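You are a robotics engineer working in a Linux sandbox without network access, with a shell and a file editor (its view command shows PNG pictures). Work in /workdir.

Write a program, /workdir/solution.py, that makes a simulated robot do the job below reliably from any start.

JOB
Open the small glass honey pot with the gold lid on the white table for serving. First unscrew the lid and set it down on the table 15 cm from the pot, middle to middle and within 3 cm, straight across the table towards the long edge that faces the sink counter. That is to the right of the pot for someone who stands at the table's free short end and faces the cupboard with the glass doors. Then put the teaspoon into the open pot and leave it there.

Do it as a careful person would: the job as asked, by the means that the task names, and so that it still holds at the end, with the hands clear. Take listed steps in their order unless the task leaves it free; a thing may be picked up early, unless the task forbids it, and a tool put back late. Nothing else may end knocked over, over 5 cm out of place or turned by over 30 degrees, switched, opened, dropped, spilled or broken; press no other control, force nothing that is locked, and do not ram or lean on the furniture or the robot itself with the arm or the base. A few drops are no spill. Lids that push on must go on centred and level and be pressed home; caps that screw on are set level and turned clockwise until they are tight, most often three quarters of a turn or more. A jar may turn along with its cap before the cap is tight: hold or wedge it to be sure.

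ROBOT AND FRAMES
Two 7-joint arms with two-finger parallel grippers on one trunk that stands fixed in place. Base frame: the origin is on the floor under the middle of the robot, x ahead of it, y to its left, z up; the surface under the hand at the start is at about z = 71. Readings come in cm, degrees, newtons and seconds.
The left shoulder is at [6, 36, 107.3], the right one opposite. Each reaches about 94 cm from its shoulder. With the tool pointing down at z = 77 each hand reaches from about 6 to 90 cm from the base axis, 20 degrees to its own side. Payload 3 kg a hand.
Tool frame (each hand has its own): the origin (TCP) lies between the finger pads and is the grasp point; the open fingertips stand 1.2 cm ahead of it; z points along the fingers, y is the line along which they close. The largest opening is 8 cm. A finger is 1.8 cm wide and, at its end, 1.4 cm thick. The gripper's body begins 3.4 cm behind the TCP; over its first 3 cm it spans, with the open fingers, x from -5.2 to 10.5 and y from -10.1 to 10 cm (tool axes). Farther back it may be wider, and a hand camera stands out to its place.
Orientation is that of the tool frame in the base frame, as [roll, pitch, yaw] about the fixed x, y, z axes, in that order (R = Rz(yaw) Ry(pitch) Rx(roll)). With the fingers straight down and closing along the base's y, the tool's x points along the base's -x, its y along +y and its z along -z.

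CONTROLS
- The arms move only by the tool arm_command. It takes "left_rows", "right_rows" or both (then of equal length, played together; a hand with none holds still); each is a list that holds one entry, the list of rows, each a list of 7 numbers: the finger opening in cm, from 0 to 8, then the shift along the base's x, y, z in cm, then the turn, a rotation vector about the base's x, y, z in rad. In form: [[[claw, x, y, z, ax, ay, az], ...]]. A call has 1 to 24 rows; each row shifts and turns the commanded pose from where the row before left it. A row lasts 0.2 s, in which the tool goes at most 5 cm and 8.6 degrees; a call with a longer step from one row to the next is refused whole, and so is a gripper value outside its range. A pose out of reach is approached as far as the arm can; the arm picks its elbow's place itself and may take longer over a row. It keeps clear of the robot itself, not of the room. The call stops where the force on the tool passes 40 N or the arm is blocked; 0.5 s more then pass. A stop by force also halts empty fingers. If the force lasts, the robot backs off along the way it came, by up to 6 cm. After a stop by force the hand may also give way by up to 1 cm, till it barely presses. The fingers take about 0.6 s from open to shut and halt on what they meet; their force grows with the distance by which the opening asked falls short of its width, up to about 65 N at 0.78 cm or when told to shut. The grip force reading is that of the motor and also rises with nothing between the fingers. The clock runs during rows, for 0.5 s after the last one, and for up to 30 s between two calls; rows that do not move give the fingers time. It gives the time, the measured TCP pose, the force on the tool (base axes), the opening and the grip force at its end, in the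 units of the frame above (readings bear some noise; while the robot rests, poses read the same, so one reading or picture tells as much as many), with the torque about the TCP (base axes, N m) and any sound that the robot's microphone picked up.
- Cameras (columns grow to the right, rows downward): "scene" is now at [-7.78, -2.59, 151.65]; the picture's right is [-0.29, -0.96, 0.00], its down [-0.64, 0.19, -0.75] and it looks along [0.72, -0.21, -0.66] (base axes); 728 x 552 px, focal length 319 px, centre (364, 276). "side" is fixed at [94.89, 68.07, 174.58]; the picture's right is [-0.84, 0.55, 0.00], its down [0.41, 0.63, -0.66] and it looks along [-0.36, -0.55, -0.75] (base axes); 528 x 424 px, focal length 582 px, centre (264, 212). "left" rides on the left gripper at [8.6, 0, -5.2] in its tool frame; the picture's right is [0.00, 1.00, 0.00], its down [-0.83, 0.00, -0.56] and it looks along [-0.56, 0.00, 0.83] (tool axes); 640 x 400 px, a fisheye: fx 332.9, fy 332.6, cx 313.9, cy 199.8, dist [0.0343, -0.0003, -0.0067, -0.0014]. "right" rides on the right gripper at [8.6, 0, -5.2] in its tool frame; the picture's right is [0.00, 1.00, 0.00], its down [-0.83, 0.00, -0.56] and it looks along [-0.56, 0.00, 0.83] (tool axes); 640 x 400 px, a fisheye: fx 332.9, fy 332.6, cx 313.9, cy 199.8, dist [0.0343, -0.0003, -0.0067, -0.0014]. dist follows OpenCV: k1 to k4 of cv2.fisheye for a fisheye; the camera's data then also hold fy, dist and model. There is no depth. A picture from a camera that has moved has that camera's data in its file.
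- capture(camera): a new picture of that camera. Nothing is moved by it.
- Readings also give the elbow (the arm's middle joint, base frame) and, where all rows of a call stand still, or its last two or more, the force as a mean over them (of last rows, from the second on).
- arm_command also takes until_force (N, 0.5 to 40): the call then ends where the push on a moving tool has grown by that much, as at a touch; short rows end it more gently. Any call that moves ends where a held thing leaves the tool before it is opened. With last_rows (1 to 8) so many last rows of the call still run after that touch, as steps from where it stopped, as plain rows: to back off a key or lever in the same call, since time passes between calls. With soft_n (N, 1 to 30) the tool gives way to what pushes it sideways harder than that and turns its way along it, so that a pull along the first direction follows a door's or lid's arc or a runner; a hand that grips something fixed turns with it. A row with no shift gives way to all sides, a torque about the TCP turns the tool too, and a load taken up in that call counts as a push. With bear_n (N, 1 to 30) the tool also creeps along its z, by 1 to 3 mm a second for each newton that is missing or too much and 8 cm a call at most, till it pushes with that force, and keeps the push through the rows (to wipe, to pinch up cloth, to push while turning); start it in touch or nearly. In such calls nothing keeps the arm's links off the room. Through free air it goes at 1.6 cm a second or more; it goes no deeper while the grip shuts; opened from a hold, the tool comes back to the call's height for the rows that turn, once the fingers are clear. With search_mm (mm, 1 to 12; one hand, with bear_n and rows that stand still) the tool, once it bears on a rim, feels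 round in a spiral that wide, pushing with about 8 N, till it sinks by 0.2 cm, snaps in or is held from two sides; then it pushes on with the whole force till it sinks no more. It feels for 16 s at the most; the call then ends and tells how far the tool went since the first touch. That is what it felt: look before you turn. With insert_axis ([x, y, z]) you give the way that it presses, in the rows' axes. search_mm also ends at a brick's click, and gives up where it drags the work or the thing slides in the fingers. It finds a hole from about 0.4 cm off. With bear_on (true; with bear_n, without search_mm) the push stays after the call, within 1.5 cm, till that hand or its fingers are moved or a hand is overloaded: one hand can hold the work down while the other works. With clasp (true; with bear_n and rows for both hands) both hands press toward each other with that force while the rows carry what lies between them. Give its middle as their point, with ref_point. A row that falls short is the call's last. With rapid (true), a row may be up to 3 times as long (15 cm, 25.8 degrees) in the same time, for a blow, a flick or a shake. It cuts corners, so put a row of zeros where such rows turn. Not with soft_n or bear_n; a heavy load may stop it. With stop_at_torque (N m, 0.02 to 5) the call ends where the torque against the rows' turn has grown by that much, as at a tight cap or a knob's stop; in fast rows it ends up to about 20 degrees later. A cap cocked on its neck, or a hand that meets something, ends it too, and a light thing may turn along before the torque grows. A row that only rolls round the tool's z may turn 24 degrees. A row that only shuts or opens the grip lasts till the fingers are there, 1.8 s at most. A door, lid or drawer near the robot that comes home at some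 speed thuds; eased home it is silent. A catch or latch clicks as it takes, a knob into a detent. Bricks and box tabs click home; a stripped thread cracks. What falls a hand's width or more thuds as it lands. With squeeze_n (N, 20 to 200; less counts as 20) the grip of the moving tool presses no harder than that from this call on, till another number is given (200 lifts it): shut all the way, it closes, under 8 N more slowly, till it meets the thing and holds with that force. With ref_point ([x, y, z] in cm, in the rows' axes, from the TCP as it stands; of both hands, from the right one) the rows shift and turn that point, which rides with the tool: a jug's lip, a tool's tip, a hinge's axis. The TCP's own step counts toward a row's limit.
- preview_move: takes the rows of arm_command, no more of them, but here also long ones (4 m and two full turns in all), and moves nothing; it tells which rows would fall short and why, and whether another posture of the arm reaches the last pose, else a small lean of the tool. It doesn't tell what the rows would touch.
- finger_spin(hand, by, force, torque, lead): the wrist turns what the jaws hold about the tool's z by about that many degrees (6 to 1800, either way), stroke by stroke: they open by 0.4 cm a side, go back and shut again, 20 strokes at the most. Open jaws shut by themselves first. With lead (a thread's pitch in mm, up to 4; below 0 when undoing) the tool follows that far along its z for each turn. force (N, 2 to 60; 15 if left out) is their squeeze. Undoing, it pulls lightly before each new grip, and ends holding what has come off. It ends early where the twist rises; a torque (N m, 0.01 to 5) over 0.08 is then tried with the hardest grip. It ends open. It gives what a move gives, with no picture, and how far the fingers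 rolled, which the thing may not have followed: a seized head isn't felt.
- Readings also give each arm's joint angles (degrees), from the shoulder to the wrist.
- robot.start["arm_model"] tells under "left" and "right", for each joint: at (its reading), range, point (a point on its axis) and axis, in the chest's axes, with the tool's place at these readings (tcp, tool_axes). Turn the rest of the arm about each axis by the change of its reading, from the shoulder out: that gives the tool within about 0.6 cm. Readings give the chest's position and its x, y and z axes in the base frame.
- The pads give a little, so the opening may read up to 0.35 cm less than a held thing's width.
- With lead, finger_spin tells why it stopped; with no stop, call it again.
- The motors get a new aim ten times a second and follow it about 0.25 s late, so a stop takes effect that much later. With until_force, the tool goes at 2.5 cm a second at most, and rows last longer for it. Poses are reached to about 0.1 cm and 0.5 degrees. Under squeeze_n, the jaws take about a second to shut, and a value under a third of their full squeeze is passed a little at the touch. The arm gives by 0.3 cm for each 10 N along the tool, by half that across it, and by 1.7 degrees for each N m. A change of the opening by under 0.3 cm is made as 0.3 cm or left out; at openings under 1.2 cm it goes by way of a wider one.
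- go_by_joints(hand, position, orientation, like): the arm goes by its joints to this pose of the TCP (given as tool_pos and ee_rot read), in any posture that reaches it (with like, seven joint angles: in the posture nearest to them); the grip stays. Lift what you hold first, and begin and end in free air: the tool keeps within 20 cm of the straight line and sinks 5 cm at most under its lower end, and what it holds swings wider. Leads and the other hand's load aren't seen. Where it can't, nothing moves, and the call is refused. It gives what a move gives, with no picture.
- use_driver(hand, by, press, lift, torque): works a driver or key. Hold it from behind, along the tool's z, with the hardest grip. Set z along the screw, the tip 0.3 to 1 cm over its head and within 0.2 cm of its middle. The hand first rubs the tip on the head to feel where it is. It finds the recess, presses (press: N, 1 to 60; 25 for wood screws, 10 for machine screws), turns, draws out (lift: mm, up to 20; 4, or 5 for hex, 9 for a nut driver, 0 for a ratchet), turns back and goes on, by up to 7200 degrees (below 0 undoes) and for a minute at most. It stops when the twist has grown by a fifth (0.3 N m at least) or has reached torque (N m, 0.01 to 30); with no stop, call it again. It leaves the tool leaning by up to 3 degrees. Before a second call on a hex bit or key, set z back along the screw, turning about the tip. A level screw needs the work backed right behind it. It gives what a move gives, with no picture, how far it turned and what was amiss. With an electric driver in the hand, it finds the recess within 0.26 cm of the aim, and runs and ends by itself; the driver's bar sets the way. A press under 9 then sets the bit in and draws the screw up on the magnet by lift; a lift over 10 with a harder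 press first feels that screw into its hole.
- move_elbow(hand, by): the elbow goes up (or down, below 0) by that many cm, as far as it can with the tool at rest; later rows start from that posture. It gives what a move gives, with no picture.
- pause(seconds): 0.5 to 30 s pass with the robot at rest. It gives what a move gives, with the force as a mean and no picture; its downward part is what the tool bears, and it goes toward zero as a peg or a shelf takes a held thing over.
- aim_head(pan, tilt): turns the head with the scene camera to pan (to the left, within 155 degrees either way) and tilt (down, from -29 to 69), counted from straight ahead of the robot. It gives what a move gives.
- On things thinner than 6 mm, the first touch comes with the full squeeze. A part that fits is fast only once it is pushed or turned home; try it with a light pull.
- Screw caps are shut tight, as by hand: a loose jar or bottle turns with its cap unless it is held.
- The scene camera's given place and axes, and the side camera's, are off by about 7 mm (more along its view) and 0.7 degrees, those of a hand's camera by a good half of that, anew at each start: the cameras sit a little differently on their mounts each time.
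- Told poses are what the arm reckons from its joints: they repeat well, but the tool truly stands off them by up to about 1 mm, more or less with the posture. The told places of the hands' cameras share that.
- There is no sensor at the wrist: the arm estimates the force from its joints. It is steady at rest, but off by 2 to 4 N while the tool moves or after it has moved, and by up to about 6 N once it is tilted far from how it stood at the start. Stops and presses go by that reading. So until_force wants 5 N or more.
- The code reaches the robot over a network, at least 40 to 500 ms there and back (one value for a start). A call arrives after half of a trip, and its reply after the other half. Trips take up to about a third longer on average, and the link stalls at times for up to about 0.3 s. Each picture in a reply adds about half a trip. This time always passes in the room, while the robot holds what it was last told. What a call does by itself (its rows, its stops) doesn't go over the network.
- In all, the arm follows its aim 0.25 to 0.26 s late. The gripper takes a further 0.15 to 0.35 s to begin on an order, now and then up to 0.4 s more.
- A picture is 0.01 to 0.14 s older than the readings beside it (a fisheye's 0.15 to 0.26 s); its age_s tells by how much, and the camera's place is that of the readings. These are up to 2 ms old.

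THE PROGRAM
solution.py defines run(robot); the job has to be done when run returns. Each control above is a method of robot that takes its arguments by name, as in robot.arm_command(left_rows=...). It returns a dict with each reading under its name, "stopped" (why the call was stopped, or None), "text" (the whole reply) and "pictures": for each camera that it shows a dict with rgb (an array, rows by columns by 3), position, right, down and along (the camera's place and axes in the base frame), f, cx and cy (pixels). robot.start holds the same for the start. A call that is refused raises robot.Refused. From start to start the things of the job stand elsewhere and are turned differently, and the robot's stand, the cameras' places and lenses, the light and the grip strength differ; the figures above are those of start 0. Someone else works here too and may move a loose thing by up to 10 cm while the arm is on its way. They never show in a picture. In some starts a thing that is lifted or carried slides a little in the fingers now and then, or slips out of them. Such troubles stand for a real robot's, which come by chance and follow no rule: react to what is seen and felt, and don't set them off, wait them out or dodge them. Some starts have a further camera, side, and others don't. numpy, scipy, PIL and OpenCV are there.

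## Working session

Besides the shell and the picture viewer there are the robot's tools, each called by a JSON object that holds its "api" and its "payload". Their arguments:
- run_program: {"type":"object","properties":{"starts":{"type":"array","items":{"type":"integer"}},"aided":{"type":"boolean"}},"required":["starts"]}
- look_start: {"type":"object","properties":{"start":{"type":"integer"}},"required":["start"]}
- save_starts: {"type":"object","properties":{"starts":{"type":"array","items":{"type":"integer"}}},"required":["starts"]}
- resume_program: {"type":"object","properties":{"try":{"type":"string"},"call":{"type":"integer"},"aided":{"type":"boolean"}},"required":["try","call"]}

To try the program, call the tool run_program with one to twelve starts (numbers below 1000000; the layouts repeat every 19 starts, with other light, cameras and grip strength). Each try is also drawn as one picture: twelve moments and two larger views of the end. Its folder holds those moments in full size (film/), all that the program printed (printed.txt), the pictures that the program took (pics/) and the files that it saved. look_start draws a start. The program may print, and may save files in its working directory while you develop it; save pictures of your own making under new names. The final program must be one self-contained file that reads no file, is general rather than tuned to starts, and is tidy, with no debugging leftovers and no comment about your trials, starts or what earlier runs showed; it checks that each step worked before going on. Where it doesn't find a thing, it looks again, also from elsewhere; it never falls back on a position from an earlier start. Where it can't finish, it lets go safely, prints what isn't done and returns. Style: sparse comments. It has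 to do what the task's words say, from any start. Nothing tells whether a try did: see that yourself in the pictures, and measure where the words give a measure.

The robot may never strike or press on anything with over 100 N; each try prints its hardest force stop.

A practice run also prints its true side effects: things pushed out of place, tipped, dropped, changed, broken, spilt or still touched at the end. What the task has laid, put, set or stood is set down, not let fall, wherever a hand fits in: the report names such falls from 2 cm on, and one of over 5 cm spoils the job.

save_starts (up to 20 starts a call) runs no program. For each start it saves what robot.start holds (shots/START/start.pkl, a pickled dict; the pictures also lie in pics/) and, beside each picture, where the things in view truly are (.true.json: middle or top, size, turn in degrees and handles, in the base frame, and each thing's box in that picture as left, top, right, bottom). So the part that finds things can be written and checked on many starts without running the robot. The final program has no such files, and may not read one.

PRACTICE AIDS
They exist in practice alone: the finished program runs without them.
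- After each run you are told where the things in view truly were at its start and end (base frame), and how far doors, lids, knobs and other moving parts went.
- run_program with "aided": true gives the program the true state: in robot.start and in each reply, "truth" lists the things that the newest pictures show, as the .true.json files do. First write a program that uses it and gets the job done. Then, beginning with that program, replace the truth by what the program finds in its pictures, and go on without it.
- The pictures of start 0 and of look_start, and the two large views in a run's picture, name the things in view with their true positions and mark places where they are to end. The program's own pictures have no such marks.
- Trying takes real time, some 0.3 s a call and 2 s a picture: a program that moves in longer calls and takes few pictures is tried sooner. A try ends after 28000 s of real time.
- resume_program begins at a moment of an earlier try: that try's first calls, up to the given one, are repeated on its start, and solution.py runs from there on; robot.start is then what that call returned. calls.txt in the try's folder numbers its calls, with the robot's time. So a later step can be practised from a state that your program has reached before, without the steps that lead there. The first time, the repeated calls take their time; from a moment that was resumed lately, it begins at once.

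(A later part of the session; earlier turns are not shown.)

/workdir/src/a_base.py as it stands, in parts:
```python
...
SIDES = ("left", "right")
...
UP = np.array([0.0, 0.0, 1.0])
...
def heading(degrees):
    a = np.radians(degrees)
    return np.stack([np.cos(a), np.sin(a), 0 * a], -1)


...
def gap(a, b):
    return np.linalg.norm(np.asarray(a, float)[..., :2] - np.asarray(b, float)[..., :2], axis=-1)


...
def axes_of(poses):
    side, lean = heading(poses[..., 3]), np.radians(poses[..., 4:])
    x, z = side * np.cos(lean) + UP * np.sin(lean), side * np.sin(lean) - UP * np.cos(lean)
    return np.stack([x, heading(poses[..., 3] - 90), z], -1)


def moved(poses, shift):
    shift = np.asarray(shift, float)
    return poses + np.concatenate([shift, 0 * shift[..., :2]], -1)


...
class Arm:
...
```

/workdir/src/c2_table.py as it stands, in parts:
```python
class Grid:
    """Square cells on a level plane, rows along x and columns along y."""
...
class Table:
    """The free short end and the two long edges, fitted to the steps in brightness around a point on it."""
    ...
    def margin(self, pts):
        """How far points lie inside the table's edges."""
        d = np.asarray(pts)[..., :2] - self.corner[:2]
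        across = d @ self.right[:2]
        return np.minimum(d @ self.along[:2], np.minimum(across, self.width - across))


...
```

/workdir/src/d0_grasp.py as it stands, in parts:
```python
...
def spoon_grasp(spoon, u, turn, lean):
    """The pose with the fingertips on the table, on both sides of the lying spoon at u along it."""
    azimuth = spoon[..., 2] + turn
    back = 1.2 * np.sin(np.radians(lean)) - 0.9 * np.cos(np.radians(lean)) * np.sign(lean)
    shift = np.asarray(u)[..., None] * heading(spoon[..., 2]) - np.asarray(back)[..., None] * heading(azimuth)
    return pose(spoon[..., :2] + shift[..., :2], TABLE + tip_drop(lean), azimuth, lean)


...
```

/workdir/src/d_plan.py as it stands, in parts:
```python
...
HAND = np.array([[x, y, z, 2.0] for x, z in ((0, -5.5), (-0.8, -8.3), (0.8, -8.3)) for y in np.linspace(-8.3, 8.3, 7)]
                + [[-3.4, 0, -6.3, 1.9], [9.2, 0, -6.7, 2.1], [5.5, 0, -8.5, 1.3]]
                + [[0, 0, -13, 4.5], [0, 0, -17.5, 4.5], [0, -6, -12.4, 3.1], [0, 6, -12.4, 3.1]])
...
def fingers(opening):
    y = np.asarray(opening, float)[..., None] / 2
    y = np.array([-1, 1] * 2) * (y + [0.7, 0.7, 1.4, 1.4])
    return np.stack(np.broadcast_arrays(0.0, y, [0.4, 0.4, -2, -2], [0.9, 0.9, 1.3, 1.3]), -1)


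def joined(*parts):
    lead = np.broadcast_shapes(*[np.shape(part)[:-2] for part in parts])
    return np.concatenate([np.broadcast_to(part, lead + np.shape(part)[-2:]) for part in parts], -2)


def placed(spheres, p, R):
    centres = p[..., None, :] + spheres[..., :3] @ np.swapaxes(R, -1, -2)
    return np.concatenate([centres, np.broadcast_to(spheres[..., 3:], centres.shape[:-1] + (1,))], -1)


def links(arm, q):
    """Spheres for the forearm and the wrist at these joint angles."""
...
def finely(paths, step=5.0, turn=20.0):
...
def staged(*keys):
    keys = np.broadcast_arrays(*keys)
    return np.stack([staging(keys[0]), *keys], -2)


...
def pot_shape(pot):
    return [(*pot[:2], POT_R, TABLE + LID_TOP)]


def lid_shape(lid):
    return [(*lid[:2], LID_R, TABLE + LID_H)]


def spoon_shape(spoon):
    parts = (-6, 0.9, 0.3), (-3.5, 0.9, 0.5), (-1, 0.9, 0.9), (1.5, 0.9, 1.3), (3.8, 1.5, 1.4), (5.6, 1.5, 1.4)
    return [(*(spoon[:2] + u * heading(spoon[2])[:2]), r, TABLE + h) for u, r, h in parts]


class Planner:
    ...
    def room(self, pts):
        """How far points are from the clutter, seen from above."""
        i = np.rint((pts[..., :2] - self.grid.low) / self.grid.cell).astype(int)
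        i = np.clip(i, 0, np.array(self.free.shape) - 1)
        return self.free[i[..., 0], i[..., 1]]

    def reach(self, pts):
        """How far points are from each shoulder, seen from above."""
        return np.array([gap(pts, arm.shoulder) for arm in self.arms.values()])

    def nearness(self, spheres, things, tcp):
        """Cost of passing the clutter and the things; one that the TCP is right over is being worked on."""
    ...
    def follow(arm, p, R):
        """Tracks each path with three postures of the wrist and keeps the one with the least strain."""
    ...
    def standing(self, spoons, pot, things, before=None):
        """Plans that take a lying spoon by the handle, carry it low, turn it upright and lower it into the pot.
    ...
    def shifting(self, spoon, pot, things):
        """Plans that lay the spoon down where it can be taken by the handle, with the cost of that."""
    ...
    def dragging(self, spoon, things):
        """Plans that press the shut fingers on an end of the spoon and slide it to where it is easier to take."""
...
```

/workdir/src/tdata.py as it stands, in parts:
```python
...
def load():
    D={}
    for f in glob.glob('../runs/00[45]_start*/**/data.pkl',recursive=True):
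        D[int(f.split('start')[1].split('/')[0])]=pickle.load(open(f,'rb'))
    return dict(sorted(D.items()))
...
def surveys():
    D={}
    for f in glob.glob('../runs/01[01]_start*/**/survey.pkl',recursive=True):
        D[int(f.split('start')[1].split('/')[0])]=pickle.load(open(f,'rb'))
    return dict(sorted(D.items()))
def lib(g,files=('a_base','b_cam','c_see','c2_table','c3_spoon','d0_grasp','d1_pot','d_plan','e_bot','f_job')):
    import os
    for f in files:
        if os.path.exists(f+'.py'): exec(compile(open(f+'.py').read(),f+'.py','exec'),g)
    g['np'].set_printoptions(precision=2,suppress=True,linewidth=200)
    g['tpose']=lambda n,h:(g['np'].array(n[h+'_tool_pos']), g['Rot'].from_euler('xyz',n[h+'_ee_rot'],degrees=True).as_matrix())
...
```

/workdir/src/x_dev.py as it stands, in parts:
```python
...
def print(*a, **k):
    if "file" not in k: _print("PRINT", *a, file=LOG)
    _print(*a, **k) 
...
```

View /tmp/m.png

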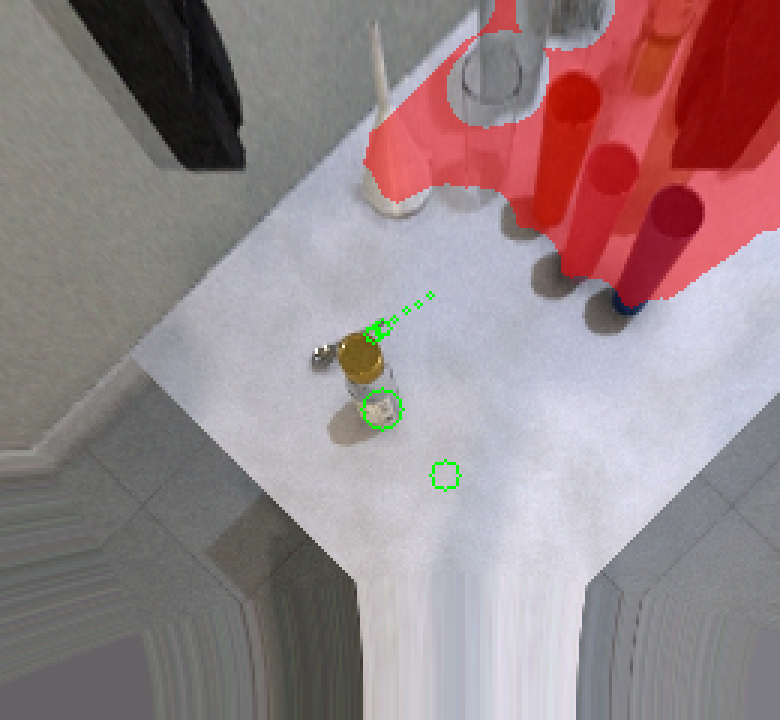

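```bash
cd /workdir/src && cat > t46.py <<'E'
from tdata import *
lib(globals())
Td,taken,pot,sp=pickle.load(open('/tmp/c8013.pkl','rb'))
T=Table.__new__(Table); T.__dict__.update(Td); grid=Grid([20,-70],[140,60],.5)
start=next(iter(surveys().values()))['start']
P=Planner({h:Arm(start,h) for h in SIDES},T,grid,taken)
th=pot_shape(pot)+lid_shape(pot+15*T.right)
arm=P.arms['right']
for u in (-5.3,0,4.3):
  for lean in (20,35,48,60,-35,-48,-60):
    out=[]
    for az in (-30,0,20,45,70):
        a=az+180*(lean<0)
        press=spoon_grasp(sp,u,a-sp[2],lean)
        path=staged(moved(press,UP*9),press,moved(press,6*heading(-140)))[None]
        f=finely(path,6.,25.); p,R=f[...,:3],axes_of(f)
        strain,j=P.follow(arm,p,R); S=placed(joined(HAND,fingers(0)),p,R); L=links(arm,j)
        out.append(f'{strain[0]:5.1f}/{P.nearness(S,th,p)[0]:4.1f}/{P.nearness(L,th,p+99)[0]:4.1f}/{(S[...,:len(HAND),2]-S[...,:len(HAND),3]).min()-71:4.1f}')
    print(u,lean,' | '.join(out))
E
python t46.py; cat > t47.py <<'E'
from tdata import *
import numpy as np,os
np.set_printoptions(precision=1,suppress=True)
for f in sorted(glob.glob('../runs/0[123]*_start*/data.pkl')):
    if os.path.getsize(f)<100: continue
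    try: D=pickle.load(open(f,'rb'))
    except Exception: continue
    last=None
    for d in D:
        t=d.get('truth',{}).get('teaspoon') if isinstance(d,dict) else None
        if t is None: continue
        if last is not None and np.linalg.norm(t[:2]-last[:2])>1:
            if 'reach_spoon' in d['tag'] or 'take_spoon' in d['tag']: print(f.split('/')[2],int(f.split('start')[1].split('/')[0])%19,last[[0,1,3]],'->',t[[0,1,3]],'by',np.linalg.norm(t[:2]-last[:2]).round(1))
            break
        last=t
E
python t47.py
```

```text
-5.3 20 105.1/ 0.0/30.8/ 4.3 | 105.1/ 0.0/28.7/ 4.3 | 105.1/ 0.0/30.1/ 4.3 | 112.8/ 0.0/37.3/ 4.3 | 109.4/ 0.0/30.8/ 4.3
-5.3 35 105.1/ 0.0/46.1/ 2.8 | 105.2/ 0.0/23.8/ 2.8 | 104.9/ 0.0/30.9/ 2.8 | 113.6/ 0.0/ 0.0/ 2.8 | 106.2/ 0.0/ 0.0/ 2.8
-5.3 48 105.1/26.0/55.1/ 1.3 | 105.3/ 1.5/30.6/ 1.3 | 107.1/ 0.0/27.0/ 1.3 | 104.9/ 0.0/ 0.0/ 1.3 | 105.1/ 0.0/ 0.0/ 1.3
-5.3 60 105.1/44.4/58.8/-0.3 | 105.0/24.6/24.9/-0.3 | 112.1/ 0.1/39.9/-0.3 | 104.6/ 0.0/ 0.0/-0.3 | 105.1/ 0.0/ 0.0/-0.3
-5.3 -35 105.1/ 0.2/46.1/-0.4 | 105.2/ 0.0/23.8/-0.4 | 104.9/ 0.0/30.9/-0.4 | 105.2/ 0.0/ 0.3/-0.4 | 105.1/ 0.0/ 0.0/-0.4
-5.3 -48 105.4/26.0/55.1/-3.0 | 105.3/ 1.5/30.6/-3.0 | 107.1/ 0.0/26.9/-3.0 | 104.6/ 0.0/ 0.0/-3.0 | 105.1/ 0.0/ 0.0/-3.0
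-5.3 -60 109.7/44.4/42.0/-5.3 | 117.7/24.6/42.6/-5.3 | 109.0/ 0.1/28.3/-5.3 | 104.6/ 0.0/ 0.0/-5.3 | 105.1/ 0.0/ 0.0/-5.3
0 20 105.1/ 0.0/37.1/ 4.3 | 105.1/ 0.1/37.4/ 4.3 | 105.1/23.0/34.3/ 4.3 | 110.1/26.7/39.4/ 4.3 | 110.5/ 1.2/27.2/ 4.3
0 35 105.1/28.7/55.5/ 2.8 |   2.3/28.6/33.3/ 2.8 |   1.2/32.4/29.7/ 2.8 | 110.9/26.7/ 0.0/ 2.8 | 105.8/ 0.4/ 1.4/ 2.8
0 48 105.1/44.1/49.3/ 1.3 |   1.3/39.2/ 1.3/ 1.3 |   3.3/37.6/24.1/ 1.3 |   1.1/25.7/ 0.4/ 1.3 | 105.1/ 0.0/ 0.0/ 1.3
0 60 104.9/54.9/44.3/-0.3 |   1.2/50.1/36.2/-0.3 | 109.0/39.0/31.7/-0.3 |   0.7/25.3/ 0.2/-0.3 | 105.1/ 0.0/ 0.0/-0.3
0 -35 105.1/40.5/55.5/-0.4 |   2.3/28.6/33.2/-0.4 |   1.2/32.4/29.7/-0.4 |   3.9/26.7/ 0.0/-0.4 | 105.1/ 0.4/ 1.4/-0.4
0 -48 105.7/44.1/53.7/-3.0 |   2.7/39.2/ 2.2/-3.0 |   3.3/37.6/24.1/-3.0 |   1.1/25.7/ 0.4/-3.0 | 105.1/ 0.0/ 0.0/-3.0
0 -60 111.1/54.9/51.8/-5.3 | 116.5/50.1/30.2/-5.3 | 109.0/39.0/31.7/-5.3 |   0.7/25.3/ 0.2/-5.3 | 105.1/ 0.0/ 0.0/-5.3
4.3 20 105.1/26.4/47.5/ 4.3 | 105.1/23.3/43.9/ 4.3 | 104.7/30.5/41.2/ 4.3 | 108.8/39.1/42.4/ 4.3 | 111.4/39.4/34.4/ 4.3
4.3 35 105.1/34.3/44.1/ 2.8 |   0.4/34.1/25.6/ 2.8 |   0.7/40.9/25.2/ 2.8 |   4.3/46.7/ 1.1/ 2.8 | 104.3/36.0/ 0.2/ 2.8
4.3 48 103.9/44.1/34.0/ 1.3 |   0.3/44.1/ 2.6/ 1.3 |   3.7/46.0/24.1/ 1.3 |   0.2/46.3/23.0/ 1.3 |   3.6/33.0/ 0.0/ 1.3
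4.3 60 104.3/50.1/32.9/-0.3 |   0.0/55.0/33.9/-0.3 | 107.3/48.2/23.5/-0.3 |   0.0/45.2/ 1.7/-0.3 |   2.7/29.6/ 0.0/-0.3
4.3 -35 105.1/40.6/44.1/-0.4 |   0.4/42.4/24.3/-0.4 |   0.7/40.9/25.2/-0.4 |   0.4/46.7/ 0.6/-0.4 | 104.0/36.0/ 0.0/-0.4
4.3 -48 105.2/44.1/35.6/-3.0 |   2.6/44.1/25.5/-3.0 |   3.7/46.0/24.0/-3.0 |   0.2/46.3/23.0/-3.0 |   3.6/33.0/ 0.0/-3.0
4.3 -60 111.5/50.1/36.7/-5.3 | 116.3/55.0/34.2/-5.3 | 108.3/48.2/47.0/-5.3 |   0.0/45.2/ 1.7/-5.3 |   2.8/29.6/ 0.0/-5.3
013_start3 3 [ 91.   26.8 -47. ] -> [ 82.7  28.7 -41. ] by 8.5
014_start10 10 [ 89.4  -6.3 172. ] -> [  87.   -12.1 -180. ] by 6.3
014_start13 13 [  85.7   26.  -108. ] -> [  84.1   18.9 -106. ] by 7.3
015_start29 10 [ 89.4  -6.4 172. ] -> [  85.8  -14.6 -172. ] by 9.0
015_start31 12 [ 87.7  18.8 -58. ] -> [ 88.1  24.1 -60. ] by 5.3
015_start33 14 [ 82.7   1.6 125. ] -> [ 86.4   6.6 116. ] by 6.2
016_start20 1 [83.4 13.3 81. ] -> [75.6 15.3 85. ] by 8.1
016_start23 4 [ 69.1  10.1 106. ] -> [ 65.3   5.8 110. ] by 5.7
016_start26 7 [  75.7    9.5 -128. ] -> [  85.   10. -129.] by 9.3
017_start26 7 [  75.7    9.5 -128. ] -> [  78.5   13.8 -128. ] by 5.1
017_start28 9 [ 82.5  11.4 -28. ] -> [ 80.    3.8 -32. ] by 8.0
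017_start38 0 [77.6  2.8 83. ] -> [86.3 -0.2 90. ] by 9.2
017_start40 2 [  82.    -3.7 -124. ] -> [  86.    -6.6 -116. ] by 4.9
035_start6006 2 [  82.    -3.7 -124. ] -> [  74.8   -4.7 -132. ] by 7.3
```

```bash
cd /workdir/src && cat > t48.py <<'E'
import os
os.environ['OMP_NUM_THREADS']='1'; os.environ['OPENBLAS_NUM_THREADS']='1'
from tdata import *
import sys,time
from multiprocessing import Pool
lib(globals())
D={s%19:(s,d) for s,d in surveys().items()}
cache=pickle.load(open('/tmp/tc.pkl','rb'))
def world(L):
    s,d=D[L]
    pot=np.array(d['truth']['honey jar']['centre']); sp=d['truth']['teaspoon']; sp=np.array([*sp['centre'][:2],sp['yaw']])
    T=Table.__new__(Table); T.__dict__.update(cache[s][0])
    return Planner({h:Arm(d['start'],h) for h in SIDES},T,Grid([20,-70],[140,60],.5),cache[s][1]),pot,sp
def one(a):
    L,k=a; P,pot,sp=world(L); T=P.table; rng=np.random.default_rng(L*100+k)
    th=pot_shape(pot)+lid_shape(pot+15*T.right)
    for _ in range(1000):
        q=sp+np.append(rng.uniform(5,10)*heading(rng.uniform(0,360))[:2],rng.uniform(-12,12))
        pts=np.array(spoon_shape(q))
        if T.margin(pts[:,:2]).min()>1.5 and P.room(pts[:,:2]).min()>0 and all((gap(pts,t)-pts[:,2]-t[2]).min()>0.5 for t in th): break
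    best=lambda A:min([p.cost for p in A]+[99])
    a=best(P.standing(q[None],pot,th)); b=best(P.shifting(q,pot,th)) if a>12 else 99; c=best(P.dragging(q,th)) if min(a,b)>12 else 99
    return L,q,a,b,c,P.reach(pts[:,:2]).min(),P.reach(q).min(),gap(pts,pot).min()
if __name__=='__main__':
    print(sorted(D))
    with Pool(2) as pool: R=pool.map(one,[(L,k) for L in D for k in range(20)],1)
    pickle.dump(R,open('/tmp/moved.pkl','wb'))
    print(len(R),'no grasp',sum(min(r[2:4])>=20 for r in R),'nothing',sum(min(r[2:5])>=20 for r in R))
    for r in R:
        if min(r[2:4])>=20: print(r[0],r[1],'drag %.0f nearest %.1f middle %.1f pot %.1f'%r[4:])
E
time timeout 575 python t48.py
```

```text
[0, 1, 2, 3, 4, 6, 7, 8, 9, 10, 11, 12, 13, 14, 15, 16, 17, 18]
360 no grasp 27 nothing 20
1 [91.58 12.86 71.32] drag 99 nearest 88.5 middle 88.7 pot 21.7
1 [92.99 15.79 71.95] drag 99 nearest 89.0 middle 89.3 pot 24.2
1 [92.32  9.61 75.66] drag 99 nearest 90.2 middle 90.3 pot 22.1
2 [  91.16   -0.98 -112.13] drag 99 nearest 88.2 middle 92.1 pot 37.7
10 [ 97.42  -5.61 164.5 ] drag 99 nearest 91.7 middle 96.3 pot 11.8
10 [ 89.15  -0.47 171.87] drag 15 nearest 85.4 middle 90.4 pot 5.6
10 [ 92.82  -2.75 163.32] drag 99 nearest 88.6 middle 93.0 pot 7.1
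10 [ 94.3   -8.69 166.89] drag 99 nearest 87.6 middle 92.4 pot 13.5
10 [ 86.95  -1.72 161.2 ] drag 12 nearest 83.7 middle 87.9 pot 6.6
10 [ 93.72  -3.14 169.54] drag 99 nearest 88.9 middle 93.7 pot 8.3
10 [ 97.29  -2.13 176.14] drag 99 nearest 92.3 middle 97.4 pot 9.7
12 [ 95.52  18.64 -62.12] drag 99 nearest 87.6 middle 91.2 pot 17.8
12 [ 93.98  15.35 -63.59] drag 99 nearest 86.7 middle 90.4 pot 16.8
12 [ 92.94  19.75 -54.52] drag 50 nearest 84.2 middle 88.4 pot 14.6
12 [ 93.3   14.1  -67.09] drag 99 nearest 86.5 middle 90.0 pot 16.7
12 [ 91.79   9.89 -60.35] drag 16 nearest 85.4 middle 89.7 pot 16.6
13 [  90.96   18.26 -112.04] drag 15 nearest 86.0 middle 86.8 pot 14.9
14 [ 90.45   0.07 134.18] drag 99 nearest 86.6 middle 91.8 pot 16.4
14 [ 87.25  -3.48 122.56] drag 41 nearest 85.6 middle 87.5 pot 13.1
14 [ 85.58  -5.67 116.56] drag 12 nearest 84.8 middle 85.2 pot 11.4
14 [ 86.48  -2.8  131.77] drag 38 nearest 84.2 middle 87.1 pot 11.8
15 [ 96.94 -14.59  17.89] drag 99 nearest 87.5 middle 93.4 pot 26.2
15 [ 98.17 -17.94  15.98] drag 99 nearest 88.0 middle 93.9 pot 29.2
15 [ 97.42 -14.12  20.65] drag 99 nearest 88.1 middle 94.0 pot 26.6
17 [83.71 -0.78 88.91] drag 15 nearest 82.9 middle 85.3 pot 18.9
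17 [84.25  2.66 68.85] drag 13 nearest 83.0 middle 85.0 pot 17.8
17 [84.7   0.04 74.42] drag 36 nearest 82.8 middle 86.5 pot 19.5
real	4m36.307s
user	8m32.588s
sys	0m28.513s
```

```bash
cd /workdir; md5sum solution.py solution_clean_2200.py; wc -l solution.py src/*.py | tail -80; cat src/build.sh
```

```text
3c7b4e2cfb2e30d41d036220d2c910ab  solution.py
3c7b4e2cfb2e30d41d036220d2c910ab  solution_clean_2200.py
  1429 solution.py
   115 src/a_base.py
    37 src/b_cam.py
    93 src/c2_table.py
    96 src/c3_spoon.py
   115 src/c_see.py
    29 src/d0_grasp.py
    62 src/d1_pot.py
   343 src/d_plan.py
   139 src/e_bot.py
     2 src/ed.py
   400 src/f_job.py
    13 src/t1.py
    27 src/t10.py
    20 src/t11.py
    16 src/t12.py
    27 src/t13.py
    19 src/t14.py
    15 src/t15.py
     6 src/t16.py
    17 src/t17.py
    12 src/t18.py
    17 src/t19.py
    18 src/t2.py
    25 src/t20.py
    13 src/t21.py
    13 src/t22.py
    18 src/t23.py
    11 src/t24.py
    21 src/t25.py
    19 src/t26.py
    24 src/t27.py
    26 src/t28.py
    18 src/t29.py
    17 src/t2b.py
    20 src/t3.py
    13 src/t30.py
    10 src/t31.py
    18 src/t32.py
     8 src/t33.py
    22 src/t34.py
    23 src/t35.py
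    36 src/t36.py
    27 src/t37.py
    16 src/t38.py
    39 src/t39.py
    24 src/t4.py
    18 src/t40.py
    32 src/t41.py
    21 src/t42.py
    13 src/t43.py
    22 src/t44.py
    34 src/t45.py
    19 src/t46.py
    15 src/t47.py
    30 src/t48.py
    15 src/t5.py
    38 src/t6.py
     5 src/t7.py
    19 src/t8.py
     4 src/t9.py
    41 src/tdata.py
    11 src/tdbg.py
    24 src/x_collect.py
    89 src/x_dev.py
    21 src/x_resume.py
    14 src/x_views.py
  4013 total
#!/bin/bash
cd /workdir/src
cat a_base.py b_cam.py c_see.py c2_table.py c3_spoon.py d0_grasp.py $(ls d1_pot.py 2>/dev/null) d_plan.py e_bot.py f_job.py > ../solution.py
if [ "$1" = aided ]; then echo "OVERRIDE = True" >> ../solution.py; cat x_dev.py >> ../solution.py; fi
if [ "$1" = dev ]; then echo "OVERRIDE = False" >> ../solution.py; cat x_dev.py >> ../solution.py; fi
python -m py_compile ../solution.py
```

```bash
cd /workdir/src; cat f_job.py
```

```text
LID_LEVELS = TABLE + LID_TOP - LID_H / 2, TABLE + LID_H / 2
# The least scores at which a thing counts as seen.
SPOON_SURE, STILL_SURE, HELD_SURE, HANDLE_FAINT = 0.48, 0.36, 0.32, 0.34
POT_SURE, POT_FAINT, MOUTH_SURE = 0.53, 0.35, 0.24


class Job:
    def __init__(self, robot):
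        self.bot = Bot(robot)
        self.table = self.planner = self.pot = self.home = self.lid = self.spoon = None
        self.capped, self.off_table, self.served = True, False, False
        self.tried, self.ruled_out, self.spoon_trail, self.pot_moves = [], [], [], 0

    def goal(self):
        return (self.home if self.capped and self.home is not None else self.pot) + LID_AWAY * self.table.right[:2]

    def things(self, pot=True, lid=True, spoon=True):
        return ((pot_shape(self.pot) if pot else []) + (lid_shape(self.lid) if lid and not self.capped else [])
                + (spoon_shape(self.spoon) if spoon and self.spoon is not None else []))

    def undone(self):
        steps = {"unscrewing the lid": not self.capped,
                 "setting the lid beside the pot": not self.capped and gap(self.lid, self.goal()) < 2.5,
                 "putting the teaspoon into the pot": self.served}
        return [name for name, done in steps.items() if not done]

    def begin(self, plans):
        """Brings a hand to the start of the best plan that it can follow; plans like earlier ones come later."""
        def cost(plan):
            alike = [old for old in self.tried if old.side == plan.side and old.path.shape == plan.path.shape
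                     and (np.abs(wrap(old.path - plan.path)) < [3, 3, 3, 20, 10]).all()]
            return plan.cost + 3 * len(alike)

        plans = [plan for plan in plans if plan.cost < USABLE]
        for _ in range(min(8, len(plans))):
            plan = min(plans, key=cost)
            side = plan.side
            self.tried.append(plan)
            if not self.bot.trail[OTHER[side]]:
                self.rest(OTHER[side])
            self.bot.withdraw(side)
            if self.bot.swing(side, plan.path[0], plan.joints[0]) and self.bot.can_follow(side, plan.path[1:]):
                return plan
        raise Hitch("no safe way to get there")

    def rest(self, side):
        if side in self.bot.busy:
            self.bot.withdraw(side)
            if self.bot.swing(side, REST[side], self.bot.arms[side].rest):
                self.bot.busy.discard(side)

    def let_go(self):
        """Sets down what the hands still hold, the upper hand first."""
        for side in sorted(SIDES, key=lambda side: self.bot.place(side)[4]):
            if self.bot.trail[side]:
                self.bot.put_back(side)
                self.rest(side)

    def overview(self):
        for side in SIDES:
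            self.rest(side)
        for side in SIDES:
            self.bot.swing(side, SURVEY[side], self.bot.arms[side].rest)
            self.bot.grip(side, 8)
        self.bot.call("aim_head", pan=-5, tilt=48)
        pics = [self.bot.picture(side) for side in SIDES]
        return pics + [self.bot.call("capture", camera="scene")["pictures"]["scene"]]

    def hover(self, plans):
        plan = self.begin(plans)
        self.bot.grip(plan.side, 8)
        self.bot.go(plan.side, plan.path[1], step=4.0)
        return plan

    def look(self, point, z=TABLE, earlier=(), aslant=False):
        return self.bot.picture(self.hover(self.planner.looking(point, z, self.things(), earlier, aslant)).side)

    def forget_views(self):
        """Views that have served well may be taken again."""
        self.tried = [plan for plan in self.tried if len(plan.path) > 2]

    def views_of_pot(self, first, count, aslant=False):
        """The given picture, then new ones, each from another side."""
        pics = [first]
        yield first
        while len(pics) < count:
            pics.append(self.look(self.pot, TABLE + 6, pics, aslant))
            yield pics[-1]

    def lid_in(self, pics):
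        """The middle of the best lid in the pictures, on the pot or on the table; None if there is none."""
        fits = [(*fit(z), "dist" in pic) for pic in pics for fit in lids(pic) for z in LID_LEVELS]
        fits = [(misfit + 0.1 * (not close), middle) for middle, misfit, close in fits
                if misfit < 0.17 and (self.table is None or self.table.margin(middle) > 0)]
        return min(fits, key=lambda fit: fit[0])[1] if fits else None

    def sweep(self):
        xy = Grid((48, -36), (95, 45), 18.0).xy.reshape(-1, 2)
        return sorted(xy[self.table.margin(xy) > -4], key=lambda point: gap(point, self.pot))

    def survey(self):
        pics = self.overview()
        lid = self.lid_in(pics)
        if lid is None:
            raise Lost("no lid in view")
        self.pot = self.lid = lid[:2]
        self.table = Table(pics, lid)
        grid = Grid((20, -70), (140, 60), 0.5)
        self.planner = Planner(self.bot.arms, self.table, grid, np.zeros(grid.xy.shape[:2], bool))
        with suppress(Hitch):
            self.find_spoon(self.likely_spoons(pics))
        self.planner = Planner(self.bot.arms, self.table, grid, clutter(pics[:2], self.table, grid, self.things()))

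    def likely_spoons(self, pics):
        return [spoon for _, spoon in spoons_in(pics, self.table, (70, 0), 45)[:3]]

    def spoon_hints(self, first):
        yield from first
        yield from self.likely_spoons(self.overview())
        yield from self.sweep()

    def doubt(self, spoon):
        return 0.1 * sum(gap(spoon, old) < 2 for old in self.ruled_out)

    def find_spoon(self, hints):
        self.spoon = None
        for hint in self.spoon_hints(hints):
            with suppress(Hitch):
                pic = self.look(hint[:2])
                found = [spoon_near(pic, spoon, 0.6, 6) for _, spoon in spoons_in([pic], self.table, hint, 18)[:4]]
                found = [(score - self.doubt(spoon), spoon) for spoon, score in found]
                score, spoon = max(found, key=lambda f: f[0], default=(0, None))
                if score > SPOON_SURE:
                    self.spoon, self.off_table = spoon, False
                    return
        self.ruled_out, self.off_table = [], True
        raise Lost("the teaspoon is nowhere to be seen")

    def find_lid(self, pic):
        lid = self.lid_in([pic])
        for point in [self.lid, None, *self.sweep()]:
            if lid is not None:
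                break
            with suppress(Hitch):
                point = self.lid_in(self.overview()) if point is None else point
                lid = None if point is None else self.lid_in([self.look(point[:2])])
        if lid is None:
            raise Lost("the lid is nowhere to be seen")
        return lid

    def find_pot(self, first):
        """Where the open pot shows plainly in one picture, or faintly in several that agree; and the last picture."""
        faint = []
        for pic in self.views_of_pot(first, 5):
            pot, score = pot_near(pic, self.pot, 11)
            if score > POT_SURE:
                return pot, pic
            if score > POT_FAINT:
                faint.append(pot)
            agreeing = [place for place in faint if gap(place, pot) < 1]
            if len(agreeing) >= 3:
                return np.mean(agreeing, 0), pic
        raise Lost("the open pot is nowhere to be seen")

    def review(self):
        """Looks at how things stand."""
        both = not self.capped and gap(self.lid, self.pot) <= 20
        pic = self.look((2 * self.pot + self.lid) / 3 if both else self.pot, TABLE + 6)
        lid = self.find_lid(pic)
        self.lid, self.capped = lid[:2], lid[2] > TABLE + 5
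        if self.capped:
            self.pot = self.lid
        else:
            self.pot, pic = self.find_pot(pic)
            self.home = self.pot if self.home is None else self.home
            self.served = self.off_table and self.spoon_stands(pic)

    def spoon_stands(self, first):
        """Whether the spoon shows in the pot: plainly in one picture, or faintly in several."""
        evidence = 0.0
        for pic in self.views_of_pot(first, 6, aslant=True):
            evidence += max(spoon_in_pot(pic, self.pot) - HANDLE_FAINT, 0)
            if evidence > 0.25:
                return True
        return False

    def sight_lid(self, side, expected):
        """How far the lid is from where a hand on its way to it expects it."""
        lid = self.lid_in([self.bot.picture(side)])
        if lid is None or gap(lid, expected) > 1.5 or (lid[2] > TABLE + 5) != self.capped:
            raise Hitch("the lid is not where it was")
        return np.append(lid[:2] - expected[:2], 0)

    def open_pot(self):
        bot, things = self.bot, self.things(pot=False)
        pairs = self.planner.opening(self.pot, self.goal(), things)
        hold = self.begin([hold._replace(cost=cost) for cost, hold, _ in pairs])
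        side, (_, high, low, grip, work) = hold.side, hold.path
        bot.grip(side, 8)
        shift = np.zeros(3)
        for key in (high, low, low + (grip - low) / 3):
            bot.go(side, moved(key, shift), step=2.5)
            shift = self.sight_lid(side, self.pot)
        bot.go(side, moved(grip, shift), step=1.5, until_force=12)
        if abs(bot.grip(side, 0) - 2 * POT_R) > 0.5:
            raise Hitch("the pot is not in the jaws")
        self.pot = self.lid = self.pot + shift[:2]
        self.home = self.pot if self.home is None else self.home
        if gap(work, grip) > 1 or work[3] != grip[3]:
            bot.carry(side, moved(bot.aim[side], UP * 0.4), moved(work, UP * 0.4), step=2.0)
            bot.go(side, work, step=0.2)
        here = bot.place(side)
        under = here[:2] + HOLD_SHORT * heading(here[3])[:2]
        hold = hold._replace(path=np.array([*hold.path[:3], moved(grip, shift), here]),
                             joints=np.radians([bot.read(side, "joint angles")]))
        top = self.begin(self.planner.unscrewing(hold, under, self.goal(), things))
        self.unscrew(top, under)
        self.set_down(LID, top.side, *top.path[4:])
        self.lid, self.capped = top.path[-1, :2], False
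        self.rest(top.side)

    def unscrew(self, plan, under):
        """Turns the lid stroke by stroke, until a light pull finds it free."""
        bot, side = self.bot, plan.side
        tension = lambda: bot.read(OTHER[side], "contact_force")[2] - bot.read(side, "contact_force")[2]
        bot.grip(side, 7.6)
        bot.go(side, plan.path[1])
        first, last = moved(plan.path[2:4], self.sight_lid(side, under) / 2)
        bot.go(side, moved(first, UP * 2))
        bot.go(side, first, step=1.0, until_force=12)
        for _ in range(12):
            self.seize(LID, side)
            last = moved(last, UP * 0.04)
            bot.go(side, last, turn=5.0, braced=True)
            bot.trail[side] = [last]
            slack = tension()
            bot.go(side, moved(last, UP * 0.85), step=0.22, braced=True)
            if tension() - slack < 10:
                with suppress(Hitch):
                    return bot.carry(side, moved(last, UP * 2), step=0.4, until_force=15)
            if not bot.holds(side):
                raise Hitch("the lid has slipped from the jaws")
            bot.go(side, last, step=0.3, braced=True)
            bot.grip(side, 7.6)
            bot.go(side, pose(first, last[2], *first[3:]), turn=8.0)
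        raise Hitch("the lid does not come off")

    def seize(self, load, side):
        if abs(self.bot.grip(side, 0) - load.width) > 0.5:
            raise Hitch(f"the {load.name} is not in the jaws")

    def set_down(self, load, side, *keys):
        self.bot.carry(side, *keys[:-1])
        if self.bot.land(side, keys[-1], 0.5) > 1.5:
            raise Hitch(f"something lies under the {load.name}")
        self.bot.let_go(side)

    def transfer(self, load, plan, shift):
        take, lift = moved(plan.path[2:4], shift)
        self.bot.go(plan.side, moved(take, UP * 2))
        self.bot.go(plan.side, take, step=0.2, until_force=8)
        self.seize(load, plan.side)
        self.set_down(load, plan.side, lift, *plan.path[4:])

    def move_lid(self):
        plan = self.hover(self.planner.carrying(LID, self.lid, self.goal(), self.things(lid=False)))
        self.transfer(LID, plan, self.sight_lid(plan.side, self.lid))
        self.lid = self.goal()

    def move_pot(self):
        """Puts the open pot back where it stood."""
        self.pot_moves += 1
        plan = self.hover(self.planner.carrying(NECK, self.pot, self.home, self.things(pot=False)))
        pot, score = pot_near(self.bot.picture(plan.side), self.pot, 1.5)
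        if score < POT_FAINT:
            raise Hitch("the pot is not where it was")
        self.transfer(NECK, plan, np.append(pot - self.pot, 0))
        self.pot = self.home

    def reach_spoon(self, plan):
        """Follows the plan to just above the lying spoon, looking on the way. Tells the pose at the spoon."""
        bot, side, take = self.bot, plan.side, plan.path[2]
        for height in (9, 3):
            bot.go(side, moved(take, UP * height))
            spoon, score = spoon_near(bot.picture(side), self.spoon, 1.2, 9, whole=False)
            if score < STILL_SURE:
                self.ruled_out.append(self.spoon)
                raise Hitch("the teaspoon is not where it lay")
            take = pose(ridden(take[:2], self.spoon, spoon), take[2], take[3] + spoon[2] - self.spoon[2], take[4])
            self.spoon = spoon
        return take

    def take_spoon(self, plan, flat):
        """Lifts the spoon and tells the pose that gripped it. flat: it must not roll onto its side in the jaws."""
        bot, side, take = self.bot, plan.side, plan.path[2]
        along = (take[:2] - self.spoon[:2]) @ heading(self.spoon[2])[:2]
        bot.grip(side, spoon_opening(along, (take[3] - self.spoon[2] + 90) % 180 - 90))
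        take = self.reach_spoon(plan)
        if bot.land(side, take) > 0.3:
            raise Hitch("something lies under the fingers")
        if bot.grip(side, 0) < 0.4 * flat or not bot.holds(side):
            raise Hitch("the teaspoon is not in the jaws as it should be")
        self.ruled_out = []
        bot.carry(side, pose(take, plan.path[3, 2], *take[3:]), step=1.5)
        return take

    def drag_spoon(self, plan):
        bot, side, slide = self.bot, plan.side, (plan.path[3] - plan.path[2])[:3]
        bot.grip(side, 4)
        press = self.reach_spoon(plan)
        bot.grip(side, 0.3)
        if bot.land(side, press, 0.6) > 1.6:
            raise Hitch("something lies under the fingers")
        press = moved(bot.aim[side], -UP * 0.1)
        bot.go(side, press, moved(press, slide), step=0.8)
        self.spoon = self.spoon + slide

    def shift_spoon(self, plan):
        bot, side, take, put = self.bot, plan.side, self.take_spoon(plan, flat=False), plan.path[-1]
        bot.carry(side, *plan.path[4:6])
        bot.land(side, put)
        bot.let_go(side)
        xy = ridden(self.spoon[:2], take[[0, 1, 3]], put[[0, 1, 3]])
        self.spoon = np.append(xy, self.spoon[2] + put[3] - take[3])

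    def stand_spoon(self, plan):
        self.take_spoon(plan, flat=True)
        self.spoon, self.spoon_trail = None, [self.spoon, plan.path[5], self.pot]
        self.bot.carry(plan.side, *plan.path[4:7])
        self.insert(plan.side)

    def move_spoon(self):
        """Stands the spoon in the pot; one that lies badly for that is first laid down or slid elsewhere."""
        self.find_spoon(self.spoon_trail if self.spoon is None else [self.spoon])
        things = self.things(spoon=False)
        ways = [(plan, self.stand_spoon) for plan in self.planner.standing(self.spoon[None], self.pot, things)]
        if not ways or ways[0][0].cost > 5:
            ways += [(plan, self.shift_spoon) for plan in self.planner.shifting(self.spoon, self.pot, things)]
            ways += [(plan, self.drag_spoon) for plan in self.planner.dragging(self.spoon, things)]
        chosen = self.begin([plan for plan, _ in ways])
        next(step for plan, step in ways if plan is chosen)(chosen)

    def insert(self, side):
        """Lowers the upright spoon into the pot as it sits in the fingers. These stay above the rim."""
        bot = self.bot
        (slide, droop), score = spoon_held(bot.picture(side), *bot.frame(side))
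        if score < HELD_SURE:
            raise Hitch("the teaspoon is not in the hand as it should be")
        upright = pose(self.pot, TABLE, bot.aim[side][3], TAKE_LEAN + droop - 90)
        bottom = moved(upright, UP * (POT_FLOOR + 2.2) - axes_of(upright) @ held_point([5, 0, 0.9], slide, droop))
        short = max(TABLE + POT_H + 0.3 + tip_drop(upright[4]) - bottom[2], 0)
        if short > 3:
            raise Hitch("the teaspoon has slid too far into the fingers")
        bot.carry(side, moved(bottom, UP * (POT_H + 1)), step=1.5)
        bot.carry(side, moved(bottom, UP * (POT_H - 3.2)), step=0.5, until_force=8)
        if pot_near(bot.picture(side), self.pot, 1.2, MOUTH_RINGS)[1] < MOUTH_SURE:
            raise Hitch("the teaspoon is not in the pot's mouth")
        bot.carry(side, moved(bottom, UP * short), step=0.5, until_force=8)
        bot.grip(side, 2.0)
        self.off_table = True

    def work(self):
        patience = 18
        while patience > 0:
            patience -= 1
            try:
                if self.planner is None:
                    self.survey()
                self.review()
                if self.capped:
                    self.open_pot()
                elif not self.served and self.pot_moves < 3 and gap(self.pot, self.home) > 1.5:
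                    self.move_pot()
                elif gap(self.lid, self.goal()) > 1.2:
                    self.move_lid()
                elif not self.served:
                    self.move_spoon()
                else:
                    return
                self.forget_views()
            except Hitch as hitch:
                print(f"Looking again: {hitch}")
                patience -= 4 * isinstance(hitch, Lost)
            self.let_go()


def run(robot):
    job = Job(robot)
    try:
        job.work()
    except Hitch as hitch:
        print(f"Giving up: {hitch}")
    finally:
        with suppress(Hitch):
            job.let_go()
            for side in SIDES:
                job.rest(side)
    print("Not done: " + ", ".join(job.undone()) if job.undone() else "Done.")
```

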